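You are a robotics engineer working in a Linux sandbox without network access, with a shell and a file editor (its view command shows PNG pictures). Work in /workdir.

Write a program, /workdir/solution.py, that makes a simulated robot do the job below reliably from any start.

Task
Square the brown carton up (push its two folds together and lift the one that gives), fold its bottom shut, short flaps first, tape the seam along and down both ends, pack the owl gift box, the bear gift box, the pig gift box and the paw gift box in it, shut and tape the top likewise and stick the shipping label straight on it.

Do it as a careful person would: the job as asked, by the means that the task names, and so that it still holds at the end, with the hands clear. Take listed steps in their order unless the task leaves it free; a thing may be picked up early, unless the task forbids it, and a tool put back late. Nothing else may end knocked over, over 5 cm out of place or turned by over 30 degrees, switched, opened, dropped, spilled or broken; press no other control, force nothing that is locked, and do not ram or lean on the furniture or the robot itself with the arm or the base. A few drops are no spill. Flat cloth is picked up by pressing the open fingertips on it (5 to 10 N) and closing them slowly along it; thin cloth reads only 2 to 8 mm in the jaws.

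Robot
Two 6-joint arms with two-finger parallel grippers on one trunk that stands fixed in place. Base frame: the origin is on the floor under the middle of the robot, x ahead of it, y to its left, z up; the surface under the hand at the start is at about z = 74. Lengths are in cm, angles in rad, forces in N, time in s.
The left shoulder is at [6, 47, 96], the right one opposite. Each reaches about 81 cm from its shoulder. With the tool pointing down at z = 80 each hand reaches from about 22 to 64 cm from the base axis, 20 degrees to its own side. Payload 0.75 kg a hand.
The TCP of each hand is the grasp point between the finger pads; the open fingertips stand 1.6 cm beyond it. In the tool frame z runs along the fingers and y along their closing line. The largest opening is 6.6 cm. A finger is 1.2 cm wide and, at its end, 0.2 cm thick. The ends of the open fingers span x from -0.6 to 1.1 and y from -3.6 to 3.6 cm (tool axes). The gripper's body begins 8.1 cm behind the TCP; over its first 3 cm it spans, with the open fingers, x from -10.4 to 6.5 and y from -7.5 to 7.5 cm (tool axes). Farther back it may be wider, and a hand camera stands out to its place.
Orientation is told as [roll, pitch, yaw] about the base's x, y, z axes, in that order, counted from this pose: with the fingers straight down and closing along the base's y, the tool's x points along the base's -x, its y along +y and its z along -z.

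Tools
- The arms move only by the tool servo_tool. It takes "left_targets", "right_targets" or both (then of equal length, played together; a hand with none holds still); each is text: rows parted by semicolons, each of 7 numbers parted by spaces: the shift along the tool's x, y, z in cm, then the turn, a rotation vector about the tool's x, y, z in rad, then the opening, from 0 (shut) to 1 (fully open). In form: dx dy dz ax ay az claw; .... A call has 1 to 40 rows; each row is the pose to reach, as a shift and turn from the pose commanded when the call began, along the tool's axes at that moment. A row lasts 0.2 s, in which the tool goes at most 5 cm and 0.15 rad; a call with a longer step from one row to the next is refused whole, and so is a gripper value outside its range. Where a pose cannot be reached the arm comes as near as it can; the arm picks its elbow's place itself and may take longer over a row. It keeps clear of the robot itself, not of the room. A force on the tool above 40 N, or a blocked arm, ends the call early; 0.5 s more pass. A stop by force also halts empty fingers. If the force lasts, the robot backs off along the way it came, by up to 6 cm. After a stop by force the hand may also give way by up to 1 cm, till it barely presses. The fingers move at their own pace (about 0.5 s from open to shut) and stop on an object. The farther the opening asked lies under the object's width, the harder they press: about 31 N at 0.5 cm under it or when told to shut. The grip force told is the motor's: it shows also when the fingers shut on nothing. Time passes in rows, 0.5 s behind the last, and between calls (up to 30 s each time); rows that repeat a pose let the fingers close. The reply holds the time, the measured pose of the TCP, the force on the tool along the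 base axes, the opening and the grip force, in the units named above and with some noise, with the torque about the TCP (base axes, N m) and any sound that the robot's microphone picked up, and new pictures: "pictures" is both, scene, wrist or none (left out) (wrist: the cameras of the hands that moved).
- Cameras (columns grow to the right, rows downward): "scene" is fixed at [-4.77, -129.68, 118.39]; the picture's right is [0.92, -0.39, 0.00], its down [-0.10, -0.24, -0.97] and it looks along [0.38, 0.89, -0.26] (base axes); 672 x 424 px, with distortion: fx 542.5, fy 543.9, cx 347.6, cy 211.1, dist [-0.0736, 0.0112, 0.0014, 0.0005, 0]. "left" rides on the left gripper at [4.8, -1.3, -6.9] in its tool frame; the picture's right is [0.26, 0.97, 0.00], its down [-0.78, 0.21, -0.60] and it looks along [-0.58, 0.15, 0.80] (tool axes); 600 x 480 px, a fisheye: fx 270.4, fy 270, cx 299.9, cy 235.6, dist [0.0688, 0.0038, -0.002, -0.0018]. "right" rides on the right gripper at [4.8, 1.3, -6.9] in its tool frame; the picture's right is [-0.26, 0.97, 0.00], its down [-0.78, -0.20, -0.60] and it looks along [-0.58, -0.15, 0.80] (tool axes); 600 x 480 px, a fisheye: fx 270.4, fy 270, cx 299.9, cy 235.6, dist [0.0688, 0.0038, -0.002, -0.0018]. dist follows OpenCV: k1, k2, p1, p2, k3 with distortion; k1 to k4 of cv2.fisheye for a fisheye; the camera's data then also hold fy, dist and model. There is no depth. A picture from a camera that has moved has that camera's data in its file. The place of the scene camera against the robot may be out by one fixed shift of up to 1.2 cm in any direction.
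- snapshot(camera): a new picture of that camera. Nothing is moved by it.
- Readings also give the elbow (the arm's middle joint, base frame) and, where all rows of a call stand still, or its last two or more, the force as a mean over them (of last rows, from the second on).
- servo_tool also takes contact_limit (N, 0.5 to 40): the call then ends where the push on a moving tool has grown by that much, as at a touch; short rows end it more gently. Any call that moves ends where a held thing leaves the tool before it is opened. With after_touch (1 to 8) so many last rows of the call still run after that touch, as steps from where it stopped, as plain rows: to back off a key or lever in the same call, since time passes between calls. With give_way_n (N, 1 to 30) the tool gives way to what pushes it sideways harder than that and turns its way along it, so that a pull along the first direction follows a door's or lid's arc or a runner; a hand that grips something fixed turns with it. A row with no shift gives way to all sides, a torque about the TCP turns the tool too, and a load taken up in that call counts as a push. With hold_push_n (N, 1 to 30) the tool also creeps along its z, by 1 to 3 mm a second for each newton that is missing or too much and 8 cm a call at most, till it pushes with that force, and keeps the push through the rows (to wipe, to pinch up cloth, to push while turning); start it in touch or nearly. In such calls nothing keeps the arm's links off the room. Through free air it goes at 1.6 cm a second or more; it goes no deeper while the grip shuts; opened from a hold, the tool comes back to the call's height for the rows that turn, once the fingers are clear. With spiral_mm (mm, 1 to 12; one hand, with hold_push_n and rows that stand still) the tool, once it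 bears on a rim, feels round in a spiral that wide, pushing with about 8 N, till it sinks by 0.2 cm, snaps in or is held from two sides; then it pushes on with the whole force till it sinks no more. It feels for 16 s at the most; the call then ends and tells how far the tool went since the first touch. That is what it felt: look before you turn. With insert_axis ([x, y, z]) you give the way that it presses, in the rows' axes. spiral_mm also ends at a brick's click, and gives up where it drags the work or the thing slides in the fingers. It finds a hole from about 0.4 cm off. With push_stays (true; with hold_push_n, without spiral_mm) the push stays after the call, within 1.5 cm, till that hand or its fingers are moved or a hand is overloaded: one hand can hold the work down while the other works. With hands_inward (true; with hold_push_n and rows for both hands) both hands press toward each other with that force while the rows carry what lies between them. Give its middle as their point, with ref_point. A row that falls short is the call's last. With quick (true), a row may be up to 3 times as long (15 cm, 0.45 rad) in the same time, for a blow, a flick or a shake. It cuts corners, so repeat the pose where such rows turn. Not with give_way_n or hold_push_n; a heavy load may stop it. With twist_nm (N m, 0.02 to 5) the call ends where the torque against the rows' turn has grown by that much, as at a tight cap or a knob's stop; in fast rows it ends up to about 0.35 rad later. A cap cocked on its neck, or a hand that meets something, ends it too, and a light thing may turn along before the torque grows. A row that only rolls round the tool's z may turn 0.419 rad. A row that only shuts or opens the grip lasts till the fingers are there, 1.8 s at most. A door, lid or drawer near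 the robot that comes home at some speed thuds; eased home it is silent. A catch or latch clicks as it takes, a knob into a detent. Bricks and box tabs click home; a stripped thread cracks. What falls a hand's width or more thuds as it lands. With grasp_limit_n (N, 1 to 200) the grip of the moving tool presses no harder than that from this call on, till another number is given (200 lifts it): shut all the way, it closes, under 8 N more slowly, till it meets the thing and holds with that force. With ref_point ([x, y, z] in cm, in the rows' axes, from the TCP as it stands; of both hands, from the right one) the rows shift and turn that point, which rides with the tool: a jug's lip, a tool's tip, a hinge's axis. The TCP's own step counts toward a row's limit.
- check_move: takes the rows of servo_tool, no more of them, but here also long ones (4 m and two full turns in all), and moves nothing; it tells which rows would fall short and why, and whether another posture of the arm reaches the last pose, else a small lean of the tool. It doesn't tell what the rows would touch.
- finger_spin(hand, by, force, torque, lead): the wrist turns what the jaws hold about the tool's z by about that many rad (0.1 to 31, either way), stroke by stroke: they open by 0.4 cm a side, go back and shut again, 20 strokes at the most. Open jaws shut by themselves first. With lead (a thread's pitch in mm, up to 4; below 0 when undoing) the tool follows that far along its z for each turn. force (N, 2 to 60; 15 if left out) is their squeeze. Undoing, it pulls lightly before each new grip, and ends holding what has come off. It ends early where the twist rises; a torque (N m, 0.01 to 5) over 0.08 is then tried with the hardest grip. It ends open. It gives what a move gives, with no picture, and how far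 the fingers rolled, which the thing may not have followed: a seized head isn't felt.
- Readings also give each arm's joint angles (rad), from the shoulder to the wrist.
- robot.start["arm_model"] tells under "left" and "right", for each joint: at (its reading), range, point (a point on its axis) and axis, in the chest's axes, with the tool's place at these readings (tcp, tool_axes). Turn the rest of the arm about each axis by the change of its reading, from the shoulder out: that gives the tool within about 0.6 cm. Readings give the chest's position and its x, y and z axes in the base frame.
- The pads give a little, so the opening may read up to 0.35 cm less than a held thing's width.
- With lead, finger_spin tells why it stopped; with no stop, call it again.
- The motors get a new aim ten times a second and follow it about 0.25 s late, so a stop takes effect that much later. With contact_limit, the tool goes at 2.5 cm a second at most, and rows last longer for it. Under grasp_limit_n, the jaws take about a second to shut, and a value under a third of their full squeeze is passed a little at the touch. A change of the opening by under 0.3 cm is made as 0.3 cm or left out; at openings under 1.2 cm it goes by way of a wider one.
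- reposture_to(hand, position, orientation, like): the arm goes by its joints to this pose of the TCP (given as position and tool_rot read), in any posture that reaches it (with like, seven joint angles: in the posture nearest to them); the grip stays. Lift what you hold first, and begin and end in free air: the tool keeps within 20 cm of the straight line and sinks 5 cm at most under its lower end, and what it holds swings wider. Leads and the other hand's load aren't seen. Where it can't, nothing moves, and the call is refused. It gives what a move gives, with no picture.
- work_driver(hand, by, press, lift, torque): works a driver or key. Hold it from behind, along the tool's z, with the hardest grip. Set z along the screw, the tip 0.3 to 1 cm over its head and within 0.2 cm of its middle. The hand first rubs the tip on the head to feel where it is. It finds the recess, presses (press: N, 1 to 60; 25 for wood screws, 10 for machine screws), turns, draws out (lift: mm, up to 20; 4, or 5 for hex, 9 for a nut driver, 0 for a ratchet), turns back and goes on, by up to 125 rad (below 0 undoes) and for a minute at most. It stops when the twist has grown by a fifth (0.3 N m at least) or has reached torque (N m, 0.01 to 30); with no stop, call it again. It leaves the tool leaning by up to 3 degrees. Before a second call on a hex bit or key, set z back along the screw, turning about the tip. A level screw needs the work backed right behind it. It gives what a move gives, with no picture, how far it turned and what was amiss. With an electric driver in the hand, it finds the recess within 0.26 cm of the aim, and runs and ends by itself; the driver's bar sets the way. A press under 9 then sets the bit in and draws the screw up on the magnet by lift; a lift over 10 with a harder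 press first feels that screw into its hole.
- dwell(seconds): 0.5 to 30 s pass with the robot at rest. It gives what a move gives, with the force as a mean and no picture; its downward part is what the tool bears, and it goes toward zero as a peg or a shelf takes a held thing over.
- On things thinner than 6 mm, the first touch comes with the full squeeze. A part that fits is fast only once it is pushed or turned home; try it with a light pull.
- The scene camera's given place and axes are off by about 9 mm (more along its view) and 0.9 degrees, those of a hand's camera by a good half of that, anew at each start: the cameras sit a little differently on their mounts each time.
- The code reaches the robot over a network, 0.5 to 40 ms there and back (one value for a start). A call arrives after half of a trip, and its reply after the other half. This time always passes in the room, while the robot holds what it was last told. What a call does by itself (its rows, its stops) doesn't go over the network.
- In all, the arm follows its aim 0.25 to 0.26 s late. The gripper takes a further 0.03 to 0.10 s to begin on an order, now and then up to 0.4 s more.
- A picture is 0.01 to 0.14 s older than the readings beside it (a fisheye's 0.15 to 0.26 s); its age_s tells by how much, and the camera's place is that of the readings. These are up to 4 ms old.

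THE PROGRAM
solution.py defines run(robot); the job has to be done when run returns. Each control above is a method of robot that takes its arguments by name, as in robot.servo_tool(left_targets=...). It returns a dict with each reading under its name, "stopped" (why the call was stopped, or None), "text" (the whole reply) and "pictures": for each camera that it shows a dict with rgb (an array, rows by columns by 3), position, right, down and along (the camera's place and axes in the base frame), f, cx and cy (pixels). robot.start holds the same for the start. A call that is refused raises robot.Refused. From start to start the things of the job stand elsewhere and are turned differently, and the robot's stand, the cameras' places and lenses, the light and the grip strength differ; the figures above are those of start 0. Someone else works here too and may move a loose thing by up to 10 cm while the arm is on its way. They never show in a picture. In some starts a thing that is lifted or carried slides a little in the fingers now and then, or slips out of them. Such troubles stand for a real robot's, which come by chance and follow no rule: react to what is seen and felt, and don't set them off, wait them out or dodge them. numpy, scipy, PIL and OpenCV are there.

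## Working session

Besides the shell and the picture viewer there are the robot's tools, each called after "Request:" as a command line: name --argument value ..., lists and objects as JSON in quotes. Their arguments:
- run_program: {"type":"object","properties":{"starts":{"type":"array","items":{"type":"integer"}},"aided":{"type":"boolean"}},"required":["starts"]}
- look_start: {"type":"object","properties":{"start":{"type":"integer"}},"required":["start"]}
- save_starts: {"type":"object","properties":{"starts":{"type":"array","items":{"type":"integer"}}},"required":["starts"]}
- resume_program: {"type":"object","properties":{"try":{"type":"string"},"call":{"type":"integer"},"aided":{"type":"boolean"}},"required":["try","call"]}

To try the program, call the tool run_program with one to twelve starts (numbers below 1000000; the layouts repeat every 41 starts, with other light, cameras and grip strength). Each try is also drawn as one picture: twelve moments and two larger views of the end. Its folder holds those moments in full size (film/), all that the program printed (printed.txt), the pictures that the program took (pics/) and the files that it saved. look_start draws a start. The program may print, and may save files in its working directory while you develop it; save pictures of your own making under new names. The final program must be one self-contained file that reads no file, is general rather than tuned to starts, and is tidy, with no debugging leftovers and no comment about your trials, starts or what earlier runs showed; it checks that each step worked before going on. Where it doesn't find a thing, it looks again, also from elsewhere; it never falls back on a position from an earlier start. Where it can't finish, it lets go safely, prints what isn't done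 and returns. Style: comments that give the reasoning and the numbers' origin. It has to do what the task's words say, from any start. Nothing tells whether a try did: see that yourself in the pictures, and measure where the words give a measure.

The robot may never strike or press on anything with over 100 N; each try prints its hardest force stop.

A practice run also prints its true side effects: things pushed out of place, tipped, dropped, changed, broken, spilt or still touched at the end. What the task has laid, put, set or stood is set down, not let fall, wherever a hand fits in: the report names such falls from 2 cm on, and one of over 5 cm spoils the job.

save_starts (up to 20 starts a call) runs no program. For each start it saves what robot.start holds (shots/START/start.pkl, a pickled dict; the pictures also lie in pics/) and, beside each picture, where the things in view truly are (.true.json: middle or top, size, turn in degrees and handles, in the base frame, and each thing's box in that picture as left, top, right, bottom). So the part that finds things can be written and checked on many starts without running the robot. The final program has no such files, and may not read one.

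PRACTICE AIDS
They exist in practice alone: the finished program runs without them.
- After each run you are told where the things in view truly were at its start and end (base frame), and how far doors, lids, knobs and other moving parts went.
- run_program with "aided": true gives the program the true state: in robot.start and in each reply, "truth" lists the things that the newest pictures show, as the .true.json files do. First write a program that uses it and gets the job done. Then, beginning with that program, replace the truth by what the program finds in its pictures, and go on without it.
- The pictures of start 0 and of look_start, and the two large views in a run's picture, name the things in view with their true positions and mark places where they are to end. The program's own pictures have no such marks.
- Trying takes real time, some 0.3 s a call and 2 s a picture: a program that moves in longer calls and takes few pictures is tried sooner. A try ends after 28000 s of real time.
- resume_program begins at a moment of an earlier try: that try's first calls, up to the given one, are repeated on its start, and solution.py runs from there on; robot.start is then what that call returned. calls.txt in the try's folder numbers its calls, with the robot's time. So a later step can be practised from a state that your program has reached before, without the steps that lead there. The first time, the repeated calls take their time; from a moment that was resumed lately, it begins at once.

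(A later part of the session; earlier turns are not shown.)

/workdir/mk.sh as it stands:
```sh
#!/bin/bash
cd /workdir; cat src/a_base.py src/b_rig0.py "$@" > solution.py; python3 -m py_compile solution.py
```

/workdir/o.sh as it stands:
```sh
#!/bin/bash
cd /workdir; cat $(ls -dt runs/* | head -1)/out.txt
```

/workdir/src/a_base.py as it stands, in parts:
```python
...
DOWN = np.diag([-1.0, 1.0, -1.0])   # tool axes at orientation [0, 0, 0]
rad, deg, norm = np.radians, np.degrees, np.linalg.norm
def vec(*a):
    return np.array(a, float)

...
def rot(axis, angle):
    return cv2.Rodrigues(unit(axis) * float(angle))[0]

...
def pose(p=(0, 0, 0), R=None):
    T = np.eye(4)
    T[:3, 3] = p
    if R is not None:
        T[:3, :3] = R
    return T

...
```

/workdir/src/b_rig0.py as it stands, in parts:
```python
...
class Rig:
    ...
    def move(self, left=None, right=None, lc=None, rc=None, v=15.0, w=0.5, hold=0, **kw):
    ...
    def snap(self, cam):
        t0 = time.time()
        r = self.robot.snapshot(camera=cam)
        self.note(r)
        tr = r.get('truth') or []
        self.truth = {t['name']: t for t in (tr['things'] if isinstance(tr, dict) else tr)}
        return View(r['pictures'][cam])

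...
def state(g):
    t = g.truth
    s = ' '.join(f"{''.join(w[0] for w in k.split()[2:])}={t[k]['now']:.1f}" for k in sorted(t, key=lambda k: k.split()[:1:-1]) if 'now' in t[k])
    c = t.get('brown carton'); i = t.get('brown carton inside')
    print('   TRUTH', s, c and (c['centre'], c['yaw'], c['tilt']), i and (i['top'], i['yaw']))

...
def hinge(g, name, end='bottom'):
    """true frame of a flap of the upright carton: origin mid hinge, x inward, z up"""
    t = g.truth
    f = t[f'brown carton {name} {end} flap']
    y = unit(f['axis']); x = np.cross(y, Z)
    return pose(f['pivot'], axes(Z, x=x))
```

Request:
resume_program --try "022_start16" --call 22 --aided true

```text
start 16: the program ran to its end; ended at 84 s after 16 calls; force stops 0; side effects: pk carton front bottom is still touched; pk carton right bottom is still touched; picture: runs/023_start16/film.png
truly, at the start (base frame, cm): brown carton middle [40.6, -7.4, 74.2], turned -103.0 degrees; owl gift box middle [35.8, 28.1, 76.1], turned -113.0 degrees; brown carton inside top [36.3, -6.4, 82.3], turned -103.0 degrees; bear gift box middle [26.8, 28.5, 75.6], turned -78.0 degrees; pig gift box middle [41.0, 12.7, 75.7], turned -110.0 degrees; paw gift box middle [31.7, 13.2, 75.4], turned -90.0 degrees; shipping label middle [48.9, 24.8, 81.5], turned -59.0 degrees; label feeder middle [51.1, 26.2, 77.7], turned -59.0 degrees; brown carton left bottom flap middle [32.8, -2.5, 74.8], turned to 0.0 degrees (shut 90.0, open 0.0); brown carton front bottom flap middle [31.7, -5.4, 74.2], turned to 0.0 degrees (shut 90.0, open 0.0); brown carton back bottom flap middle [28.1, -20.9, 75.1], turned to 0.0 degrees (shut 90.0, open 0.0); brown carton left wall middle [41.3, -4.5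, 74.8], turned to 2.0 degrees (shut 90.0, open 0.0); brown carton right bottom flap middle [27.8, -23.9, 74.5], turned to -0.0 degrees (shut 90.0, open 0.0); brown carton back wall middle [37.0, -23.0, 75.1], turned to 178.0 degrees (shut 90.0, open 0.0); brown carton right wall middle [36.3, -26.0, 74.5], turned to 2.0 degrees (shut 90.0, open 0.0); brown carton left top flap middle [49.8, -6.5, 74.8], turned to 0.0 degrees (shut 90.0, open 0.0)
truly, at the end (base frame, cm): brown carton middle [36.3, -9.2, 87.1], turned -175.0 degrees; brown carton inside top [37.1, -17.3, 91.6], turned -175.0 degrees; bear gift box middle [26.8, 28.5, 75.6], turned -78.0 degrees; pig gift box middle [41.6, 13.6, 75.7], turned -102.0 degrees; brown carton right bottom flap middle [28.5, -17.9, 95.5], turned to 24.9 degrees (shut 90.0, open 0.0); brown carton front bottom flap middle [36.3, -9.1, 96.3], turned to -0.6 degrees (shut 90.0, open 0.0); brown carton right wall middle [26.8, -18.2, 87.1], turned to 96.5 degrees (shut 90.0, open 0.0); brown carton back bottom flap middle [39.6, -25.2, 96.3], turned to 0.6 degrees (shut 90.0, open 0.0); brown carton left bottom flap middle [49.1, -16.2, 95.9], turned to -0.1 degrees (shut 90.0, open 0.0); brown carton back wall middle [39.6, -25.2, 87.1], turned to 83.5 degrees (shut 90.0, open 0.0); brown carton right top flap middle [26.8, -18.2, 78.4], turned to 0.0 degrees (shut 90.0, open 0.0); brown carton left wall middle [49.1, -16.2, 87.1], turned to 96.5 degrees (shut 90.0, open 0.0); brown carton front top flap middle [36.3, -9.2, 78.0], turned to -0.0 degrees (shut 90.0, open 0.0); brown carton back top flap middle [39.6, -25.1, 78.0], turned to 1.2 degrees (shut 90.0, open 0.0); brown carton left top flap middle [49.1, -16.2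, 78.4], turned to -0.1 degrees (shut 90.0, open 0.0); red tape gun middle [50.6, -44.0, 76.9], turned 6.0 degrees
truly, parts that move: brown carton left bottom flap turns from 90 (shut) to 0 (open) degrees: 0 at the start, -0.1 to 0 on the way, -0.1 at the end; brown carton front bottom flap turns from 90 (shut) to 0 (open) degrees: 0 at the start, -0.6 to 1 on the way, -0.6 at the end; brown carton back bottom flap turns from 90 (shut) to 0 (open) degrees: 0 at the start, -0.1 to 0.6 on the way, 0.6 at the end; brown carton left wall turns from 90 (shut) to 0 (open) degrees: 2 at the start, 2 to 135 on the way, 96.5 at the end; brown carton right bottom flap turns from 90 (shut) to 0 (open) degrees: -0 at the start, -0 to 24.9 on the way, 24.9 at the end; brown carton back wall turns from 90 (shut) to 0 (open) degrees: 178 at the start, 45 to 178 on the way, 83.5 at the end; brown carton right wall turns from 90 (shut) to 0 (open) degrees: 2 at the start, 2 to 135 on the way, 96.5 at the end; brown carton left top flap turns from 90 (shut) to 0 (open) degrees: 0 at the start, -0.1 to 0 on the way, -0.1 at the end
```

```bash
cd /workdir && ./o.sh && python3 dev.py scene 4 360 '2:'
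```

```text
restored /workdir/runs/022_start16/cmds.pkl 6
#2 t=50 r p=24.2 -7.4 99.2 e=-0.4 -0.0 0.5 er=1 F=-0 -1 1 w=4.65
#3 t=52 r p=25.1 -7.8 91.0 e=0.0 -0.3 0.3 er=0 F=-0 -1 0 w=4.65
#4 t=54 r p=35.2 -10.3 91.0 e=0.0 -0.2 0.3 er=0 F=-1 -3 2 w=4.65
#5 t=56 r p=35.2 -10.3 90.9 e=0.1 -0.2 0.3 er=0 F=-0 -2 -0 w=0.29
#6 t=58 r p=35.2 -10.5 102.7 e=0.0 -0.4 0.0 er=1 F=0 0 -2 w=0.29
#7 t=65 r p=36.9 -24.3 102.1 e=-0.1 -0.3 0.1 er=0 F=3 2 -1 w=0.29
   TRUTH bbf=-0.1 fbf=0.1 lbf=-0.1 rbf=0.0 btf=0.1 ftf=0.7 ltf=-0.1 rtf=0.0 bw=93.5 lw=86.5 rw=86.5 ([37.2, -8.6, 94.9], -177.0, 87) None
#8 t=67 r p=36.8 -24.2 93.4 e=-0.2 -0.2 0.4 er=1 F=1 0 3 w=0.29
#9 t=69 r p=36.8 -24.2 93.2 e=-0.2 -0.2 0.2 er=0 F=-2 0 0 w=2.59
#10 t=71 r p=36.9 -24.2 108.4 e=-0.1 -0.2 0.4 er=1 F=-1 -0 -2 w=2.59
   TRUTH bbf=0.6 fbf=0.1 lbf=-0.1 rbf=0.0 btf=0.1 ltf=-0.1 rtf=0.0 bw=94.6 lw=85.4 rw=85.4 ([37.2, -8.1, 87.1], -176.0, 90) None
#11 reposture left [-0.    0.01  0.01 -0.01  0.01  0.01] None [1.18 0.03]
#12 t=74 l p=37.2 -8.4 103.1 e=-0.0 0.2 -1.1 er=1 F=-2 2 -1 w=0.0
#13 t=76 l p=37.3 -8.5 102.3 e=0.1 0.1 0.0 er=0 F=0 -1 4 w=0.0
   STOPPED stopped in row 1 (left hand): touch
#14 t=77 l p=37.3 -8.5 102.3 e=0.1 0.1 0.8 er=0 F=0 2 5 w=0.0
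   TRUTH bbf=0.6 fbf=0.7 lbf=-0.1 rbf=0.0 btf=0.6 ltf=-0.1 rtf=0.0 bw=93.9 lw=86.1 rw=86.1 ([36.3, -9.0, 87.1], -175.0, 90) None
#15 t=81 r p=23.2 -19.7 105.5 e=-0.1 -0.3 0.2 er=0 F=2 3 0 w=0.0
#16 t=84 r p=28.4 -19.3 98.1 e=-0.4 -0.0 0.3 er=1 F=-4 -2 4 w=0.0
   TRUTH bbf=0.6 fbf=-0.6 lbf=-0.1 rbf=24.8 btf=1.2 ltf=-0.1 rtf=0.0 bw=83.5 lw=96.5 rw=96.5 ([36.3, -9.2, 87.1], -175.0, 90) None
```

View /workdir/tmp/a.png

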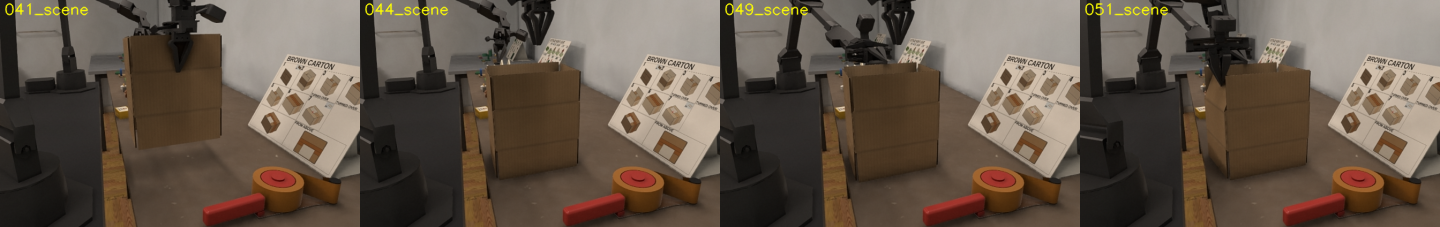

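```bash
cd /workdir && cat > exp/e18.py <<'E'
def main(g):
    g.snap('scene')
    H = hinge(g, 'right'); H = pose(H[:3, 3], rot(Z, rad(5)))
    R0 = rot(X, -rad(12)) @ rot(Z, -rad(90)) @ DOWN
    P = lambda x, z, y=-1.5: H @ pose(vec(x, y, z) - 1.6 * R0[:, 2], R0)
    g.move(right=[P(5, 2.5), P(5, 0.4)], v=4, pictures='scene'); state(g)
    g.move(right=[P(3.5, 3.5), P(0, 8)], v=8, pictures='scene'); state(g)
    g.move(right=[P(3, 4.2), P(5, 0.4), P(4.2, -2.8)], v=6, pictures='scene'); state(g)
    g.move(right=[P(4, 2), P(1, 8)], v=8, pictures='scene'); state(g)
    g.move(right=[P(3, 4.2), P(5, 0.4), P(4.2, -2.8)], v=6, hold=25, pictures='scene'); state(g)
    g.move(right=[P(4, 2), P(1, 8)], v=8, pictures='scene'); state(g)
    g.move(right=[P(3, 4.2), P(4, 0.4), P(3.6, -2.8), P(2.6, -2.8)], v=5, pictures='scene'); state(g)
    g.move(right=[P(4, 2), P(1, 8)], v=8, pictures='scene'); state(g)
    g.move(right=g.cmd['right'], hold=38, pictures='scene'); state(g)
E
./mk.sh exp/e18.py; tail -1 runs/023_start16/calls.txt
```

```text
38 83.8 s servo_tool
```

Request:
resume_program --try "023_start16" --call 38 --aided true

```text
start 16: the program ran to its end; ended at 117 s after 10 calls; force stops 1, the hardest at 44 N; side effects: none; picture: runs/024_start16/film.png
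truly, at the start (base frame, cm): brown carton middle [40.6, -7.4, 74.2], turned -103.0 degrees; owl gift box middle [35.8, 28.1, 76.1], turned -113.0 degrees; brown carton inside top [36.3, -6.4, 82.3], turned -103.0 degrees; bear gift box middle [26.8, 28.5, 75.6], turned -78.0 degrees; pig gift box middle [41.0, 12.7, 75.7], turned -110.0 degrees; paw gift box middle [31.7, 13.2, 75.4], turned -90.0 degrees; shipping label middle [48.9, 24.8, 81.5], turned -59.0 degrees; label feeder middle [51.1, 26.2, 77.7], turned -59.0 degrees; brown carton left bottom flap middle [32.8, -2.5, 74.8], turned to 0.0 degrees (shut 90.0, open 0.0); brown carton front bottom flap middle [31.7, -5.4, 74.2], turned to 0.0 degrees (shut 90.0, open 0.0); brown carton back bottom flap middle [28.1, -20.9, 75.1], turned to 0.0 degrees (shut 90.0, open 0.0); brown carton left wall middle [41.3, -4.5, 74.8], turned to 2.0 degrees (shut 90.0, open 0.0); brown carton right bottom flap middle [27.8, -23.9, 74.5], turned to -0.0 degrees (shut 90.0, open 0.0); brown carton back wall middle [37.0, -23.0, 75.1], turned to 178.0 degrees (shut 90.0, open 0.0); brown carton right wall middle [36.3, -26.0, 74.5], turned to 2.0 degrees (shut 90.0, open 0.0); brown carton left top flap middle [49.8, -6.5, 74.8], turned to 0.0 degrees (shut 90.0, open 0.0)
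truly, at the end (base frame, cm): brown carton middle [40.3, -7.2, 87.1], turned -163.0 degrees; owl gift box middle [35.8, 28.1, 76.1], turned -113.0 degrees; brown carton inside top [42.6, -15.0, 91.6], turned -163.0 degrees; bear gift box middle [26.8, 28.5, 75.6], turned -78.0 degrees; pig gift box middle [41.6, 13.6, 75.7], turned -102.0 degrees; paw gift box middle [31.7, 13.2, 75.4], turned -90.0 degrees; brown carton front bottom flap middle [40.2, -7.1, 96.3], turned to -1.5 degrees (shut 90.0, open 0.0); brown carton right bottom flap middle [33.6, -17.6, 95.8], turned to 14.4 degrees (shut 90.0, open 0.0); brown carton right wall middle [32.7, -18.0, 87.1], turned to 95.8 degrees (shut 90.0, open 0.0); brown carton back bottom flap middle [46.5, -22.2, 96.3], turned to 0.6 degrees (shut 90.0, open 0.0); brown carton left bottom flap middle [54.1, -11.5, 95.9], turned to -0.1 degrees (shut 90.0, open 0.0); brown carton left wall middle [54.1, -11.5, 87.1], turned to 95.8 degrees (shut 90.0, open 0.0); brown carton back wall middle [46.5, -22.3, 87.1], turned to 84.2 degrees (shut 90.0, open 0.0); brown carton right top flap middle [32.7, -17.9, 78.4], turned to 0.0 degrees (shut 90.0, open 0.0); brown carton left top flap middle [54.1, -11.5, 78.4], turned to -0.1 degrees (shut 90.0, open 0.0); brown carton back top flap middle [46.5, -22.3, 78.0], turned to 0.2 degrees (shut 90.0, open 0.0)
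truly, parts that move: brown carton left bottom flap turns from 90 (shut) to 0 (open) degrees: 0 at the start, -0.1 to 0 on the way, -0.1 at the end; brown carton front bottom flap turns from 90 (shut) to 0 (open) degrees: 0 at the start, -9.6 to 1 on the way, -1.5 at the end; brown carton back bottom flap turns from 90 (shut) to 0 (open) degrees: 0 at the start, -0.1 to 0.6 on the way, 0.6 at the end; brown carton left wall turns from 90 (shut) to 0 (open) degrees: 2 at the start, 2 to 109.1 on the way, 95.8 at the end; brown carton right bottom flap turns from 90 (shut) to 0 (open) degrees: -0 at the start, -0 to 31.5 on the way, 14.4 at the end; brown carton back wall turns from 90 (shut) to 0 (open) degrees: 178 at the start, 70.9 to 178 on the way, 84.2 at the end; brown carton right wall turns from 90 (shut) to 0 (open) degrees: 2 at the start, 2 to 109.1 on the way, 95.8 at the end; brown carton left top flap turns from 90 (shut) to 0 (open) degrees: 0 at the start, -0.1 to 0 on the way, -0.1 at the end
```

```bash
cd /workdir && ./o.sh && python3 dev.py scene 5 290 '2:'
```

```text
restored /workdir/runs/023_start16/cmds.pkl 16
#2 t=86 r p=31.6 -19.0 94.6 e=-0.3 -0.1 0.8 er=1 F=-7 -5 16 w=0.0
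   TRUTH bbf=0.6 fbf=-9.6 lbf=-0.1 rbf=31.5 btf=0.5 ltf=-0.1 rtf=0.0 bw=70.9 lw=109.1 rw=109.1 None ([39.8, -17.4, 91.6], -168.0)
#3 t=88 r p=26.7 -19.7 101.5 e=-0.2 -0.3 0.1 er=0 F=-0 0 -1 w=0.0
   TRUTH bbf=0.6 fbf=-2.8 lbf=-0.1 rbf=12.9 btf=0.6 ltf=-0.1 rtf=0.0 bw=91.8 lw=88.2 rw=88.2 ([38.1, -8.9, 87.1], -168.0, 88) ([39.7, -16.8, 91.9], -168.0)
#4 t=91 r p=31.3 -18.9 92.8 e=0.0 0.0 0.0 er=0 F=-2 -2 6 w=0.0
   STOPPED stopped in row 12 (right hand): the force on the tool passed its limit at 44 N (the readings are from after the stop); the commanded pose is now the measured one
   TRUTH bbf=0.6 fbf=-9.0 lbf=-0.1 rbf=30.9 btf=-0.0 ltf=-0.1 rtf=0.0 bw=71.3 lw=108.7 rw=108.7 None ([40.7, -16.8, 91.6], -167.0)
#5 t=93 r p=27.8 -19.1 101.4 e=-0.1 0.2 0.0 er=0 F=1 -0 -2 w=0.0
   TRUTH bbf=0.6 fbf=-2.2 lbf=-0.1 rbf=14.0 btf=-0.0 ltf=-0.1 rtf=0.0 bw=91.8 lw=88.2 rw=88.2 None ([40.5, -16.2, 91.9], -167.0)
#6 t=101 r p=31.5 -18.6 91.9 e=0.4 0.4 1.3 er=2 F=-4 -3 25 w=0.0
   TRUTH bbf=0.6 fbf=-4.5 lbf=-0.1 rbf=30.5 btf=-0.5 ltf=-0.1 rtf=0.0 bw=78.5 lw=101.5 rw=101.5 None ([42.1, -15.4, 91.6], -164.0)
#7 t=103 r p=27.9 -19.3 101.4 e=-0.0 -0.0 0.0 er=0 F=0 0 -1 w=0.0
   TRUTH bbf=0.6 fbf=-2.6 lbf=-0.1 rbf=14.7 btf=-0.3 ltf=-0.1 rtf=0.0 bw=91.8 lw=88.2 rw=88.2 ([39.8, -7.5, 87.1], -164.0, 89) ([42.1, -15.3, 91.7], -164.0)
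#8 t=107 r p=30.6 -18.9 92.1 e=1.1 0.3 1.5 er=3 F=5 3 13 w=0.0
   TRUTH bbf=0.6 fbf=-1.7 lbf=-0.1 rbf=26.1 btf=0.2 ltf=-0.1 rtf=0.0 bw=82.0 lw=98.0 rw=98.0 None ([41.9, -15.4, 91.7], -164.0)
#9 t=109 r p=27.8 -19.2 101.4 e=-0.1 0.0 0.0 er=0 F=0 0 -1 w=0.0
   TRUTH bbf=0.6 fbf=-1.5 lbf=-0.1 rbf=14.4 btf=0.2 ltf=-0.1 rtf=0.0 bw=84.2 lw=95.8 rw=95.8 ([40.3, -7.2, 87.1], -163.0, 90) ([42.6, -15.0, 91.6], -163.0)
#10 t=117 r p=27.8 -19.2 101.4 e=-0.1 0.0 0.0 er=0 F=0 -0 -2 w=0.0
   TRUTH bbf=0.6 fbf=-1.5 lbf=-0.1 rbf=14.4 btf=0.2 ltf=-0.1 rtf=0.0 bw=84.2 lw=95.8 rw=95.8 ([40.3, -7.2, 87.1], -163.0, 90) ([42.6, -15.0, 91.6], -163.0)
```

View /workdir/tmp/a.png

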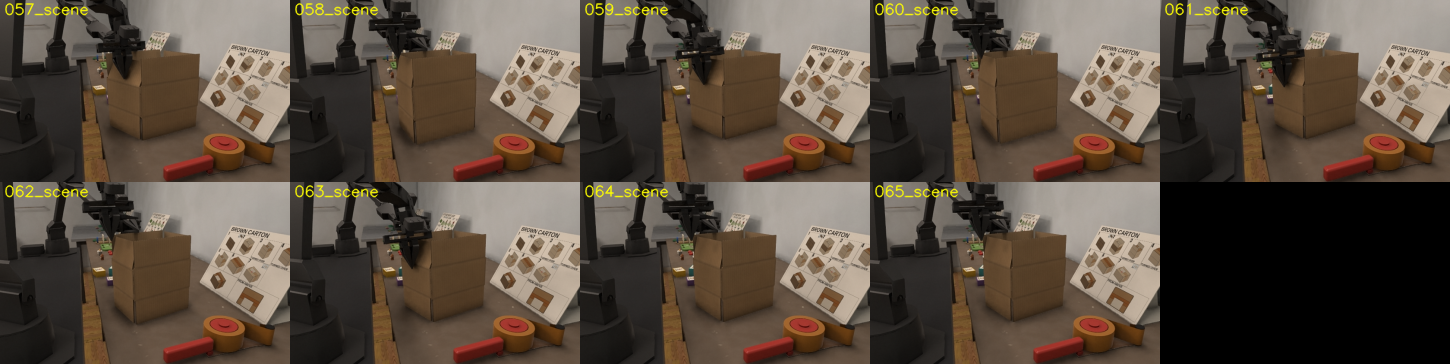

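```bash
cd /workdir; ls; cat src/a_base.py
```

```text
__pycache__
dev.py
dry.py
exp
mk.sh
o.sh
pics
runs
shots
solution.py
src
start0
tmp
import numpy as np
import cv2
from scipy.spatial.transform import Rotation
from scipy.optimize import least_squares
from scipy import ndimage
from scipy.spatial.distance import cdist

X, Y, Z = np.eye(3)
TABLE = 74.0
DOWN = np.diag([-1.0, 1.0, -1.0])   # tool axes at orientation [0, 0, 0]
rad, deg, norm = np.radians, np.degrees, np.linalg.norm

def vec(*a):
    return np.array(a, float)

def unit(v):
    return np.asarray(v, float) / norm(v)

def rot(axis, angle):
    return cv2.Rodrigues(unit(axis) * float(angle))[0]

def rot_of(v):
    return cv2.Rodrigues(np.array(v, float))[0]

def rotvec(R):
    return Rotation.from_matrix(R).as_rotvec()

def pose(p=(0, 0, 0), R=None):
    T = np.eye(4)
    T[:3, 3] = p
    if R is not None:
        T[:3, :3] = R
    return T

def inv(T):
    return pose(-T[:3, :3].T @ T[:3, 3], T[:3, :3].T)

def apply(T, p):
    return np.asarray(p, float) @ T[:3, :3].T + T[:3, 3]

def shifted(T, d):
    return pose(T[:3, 3] + d, T[:3, :3])

def blend(A, B, s):
    return pose(A[:3, 3] + s * (B[:3, 3] - A[:3, 3]),
                A[:3, :3] @ rot_of(s * rotvec(A[:3, :3].T @ B[:3, :3])))

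def gap(A, B):
    return norm(A[:3, 3] - B[:3, 3]), norm(rotvec(A[:3, :3].T @ B[:3, :3]))

def axes(z, x=None, y=None):
    z = unit(z)
    if x is not None:
        y = unit(np.cross(z, x))
    else:
        y = unit(np.asarray(y, float) - z * np.dot(y, z))
    return np.column_stack([np.cross(y, z), y, z])

def heading(a):
    return vec(np.cos(a), np.sin(a), 0)

def wrap(a):
    return (a + np.pi) % (2 * np.pi) - np.pi

# ---- kinematics
SHOULDER = {'left': vec(6, 47, 96), 'right': vec(6, -47, 96)}
MIRROR = {'left': -1.0, 'right': 1.0}
UPPER, BEND, FORE, HAND = np.hypot(30, 6), np.arctan2(6, 30), 30.0, 19.97
Q_LO = vec(-3.054, -1.815, 0.2, -3.054, -1.832, -3.054)
Q_HI = vec(3.054, 1.221, 3.106, 3.054, 2.199, 3.054)
FLANGE = rot(Y, -np.pi / 2) @ DOWN

def fk(side, q):
    m = MIRROR[side]
    R1 = rot(Z, m * q[0])
    elbow = SHOULDER[side] + R1 @ rot(Y, q[1]) @ vec(6, 0, 30)
    R3 = R1 @ rot(Y, q[1] + q[2] - np.pi / 2)
    wrist = elbow + FORE * R3[:, 0]
    R = R3 @ rot(X, m * q[3]) @ rot(Y, q[4]) @ rot(X, m * q[5]) @ FLANGE
    return pose(wrist + HAND * R[:, 2], R), elbow, wrist

def ik(side, T, flip=False):
    m = MIRROR[side]
    w = T[:3, 3] - HAND * T[:3, 2] - SHOULDER[side]
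    d = norm(w)
    c = (d * d - UPPER ** 2 - FORE ** 2) / (2 * UPPER * FORE)
    if abs(c) > 1:
        return None
    e = np.arccos(c)
    yaw = np.arctan2(w[1], w[0])
    lean = np.arctan2(np.hypot(w[0], w[1]), w[2]) - np.arctan2(FORE * np.sin(e), UPPER + FORE * c)
    R3 = rot(Z, yaw) @ rot(Y, lean + e - np.pi / 2)
    W = R3.T @ T[:3, :3] @ FLANGE.T
    s = -1.0 if flip else 1.0
    b = s * np.arccos(np.clip(W[0, 0], -1, 1))
    a = np.arctan2(s * W[1, 0], -s * W[2, 0])
    g = np.arctan2(s * W[0, 1], s * W[0, 2])
    return vec(m * yaw, lean - BEND, e + BEND, m * a, b, m * g)

def in_range(q, margin=0.0):
    return q is not None and bool(np.all(q > Q_LO + margin) and np.all(q < Q_HI - margin))

# ---- cameras
class View:
    def __init__(self, pic):
        self.rgb = pic['rgb']
        R = np.column_stack([pic['right'], pic['down'], pic['along']])
        u, _, vt = np.linalg.svd(R)
        self.T = pose(pic['position'], u @ vt)
        self.f = vec(pic['f'], pic.get('fy', pic['f']))
        self.c = vec(pic['cx'], pic['cy'])
        self.k = np.array(pic.get('dist', [0] * 5), float)
        self.fish = pic.get('model') == 'fisheye'

    def project(self, P, T=None):
        p = apply(inv(self.T if T is None else T), P)
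        k = self.k
        if self.fish:
            r = np.hypot(p[..., 0], p[..., 1]) + 1e-9
            t = np.minimum(np.arctan2(r, p[..., 2]), 1.5)
            t2 = t * t
            d = t * (1 + t2 * (k[0] + t2 * (k[1] + t2 * (k[2] + t2 * k[3]))))
            return p[..., :2] * (d / r)[..., None] * self.f + self.c
        x, y = (p[..., i] / np.maximum(p[..., 2], 1e-3) for i in (0, 1))
        r2 = np.minimum(x * x + y * y, 2.0)
        g = 1 + r2 * (k[0] + r2 * (k[1] + r2 * k[4]))
        return np.stack([x * g + 2 * k[2] * x * y + k[3] * (r2 + 2 * x * x),
                         y * g + k[2] * (r2 + 2 * y * y) + 2 * k[3] * x * y], -1) * self.f + self.c

    def rays(self, px, T=None):
        px = np.asarray(px, float)
        n = (px - self.c) / self.f
        k = self.k
        if self.fish:
            d = np.hypot(n[..., 0], n[..., 1]) + 1e-9
            t = np.linspace(0, 1.5, 300)
            t2 = t * t
            t = np.interp(d, t * (1 + t2 * (k[0] + t2 * (k[1] + t2 * (k[2] + t2 * k[3])))), t)
            r = np.concatenate([n * (np.sin(t) / d)[..., None], np.cos(t)[..., None]], -1)
        else:
            u = cv2.undistortPoints(n.reshape(-1, 1, 2), np.eye(3), k).reshape(n.shape)
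            r = np.concatenate([u, np.ones_like(u[..., :1])], -1)
            r /= norm(r, axis=-1, keepdims=True)
        return r @ (self.T if T is None else T)[:3, :3].T

    def on_level(self, px, z):
        r = self.rays(px)
        return self.T[:3, 3] + r * ((z - self.T[2, 3]) / r[..., 2:3])

def ik_near(side, T, q0):
    best = None
    for flip in (False, True):
        q = ik(side, T, flip)
        if q is not None:
            q[[3, 5]] = q0[[3, 5]] + wrap(q[[3, 5]] - q0[[3, 5]])
            if best is None or np.abs(q - q0).sum() < np.abs(best - q0).sum():
                best = q
    return best

# ---- body: balls (x, y, z, radius) in the tool frame
FINGER = np.array([[0, .3, 1.3, .32], [.5, .3, 1.3, .32], [-.2, .45, .3, .5], [.6, .45, .3, .5], [-.25, .8, -1, .8], [.65, .8, -1, .8],
                   [-.3, 1.25, -2.7, 1.25], [.7, 1.25, -2.7, 1.25], [-.4, 1.9, -5, 1.9], [.6, 1.9, -5, 1.9], [0, 2, -7.2, 2.1]])
PALM = np.array([[x, y, -9.4, 1.7] for x in (-.9, .9) for y in (-6.2, -3.7, -1.2, 1.2, 3.7, 6.2)] +
                [[0, 0, z, 3.1] for z in (-12, -14.5, -17)] + [[0, 0, -20, 3.3], [-4.5, 0, -12.5, 2], [-8.6, 0, -11.6, 2.8], [3.3, 0, -8.8, 1.5]])

def hand_balls(side, claw):
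    f = FINGER + [0, 3.3 * claw, 0, 0]
    return np.vstack([f, f * [1, -1, 1, 1], PALM, [5.3, 1.3 * MIRROR[side], -7.6, 1.4]])

def arm_balls(side, q, claw):
    T, elbow, wrist = fk(side, q)
    b = hand_balls(side, claw)
    b[:, :3] = apply(T, b[:, :3])
    knee = SHOULDER[side] + rot(Z, MIRROR[side] * q[0]) @ rot(Y, q[1]) @ vec(0, 0, 30)
    s = np.linspace(0, 1, 10)[:, None]
    rods = np.vstack([wrist + s * (elbow - wrist), knee + s * (SHOULDER[side] - knee)])
    return np.vstack([b, np.column_stack([rods, [3.2] * 4 + [2.4] * 5 + [3.6, 3.2] + [2.4] * 7 + [4.5] * 2])])

def block(centre, size, R=None):
    return pose(centre, R), np.array(size, float) / 2

def to_block(balls, blk):
    T, half = blk
    d = np.abs((balls[:, :3] - T[:3, 3]) @ T[:3, :3]) - half
    return norm(np.maximum(d, 0), axis=1) + np.minimum(d.max(axis=1), 0) - balls[:, 3]

def to_balls(a, b):
    return (cdist(a[:, :3], b[:, :3]) - a[:, 3:] - b[:, 3]).min(axis=1)

STAND = block([-2.5, 0, 80.3], [41, 120, 6])
```

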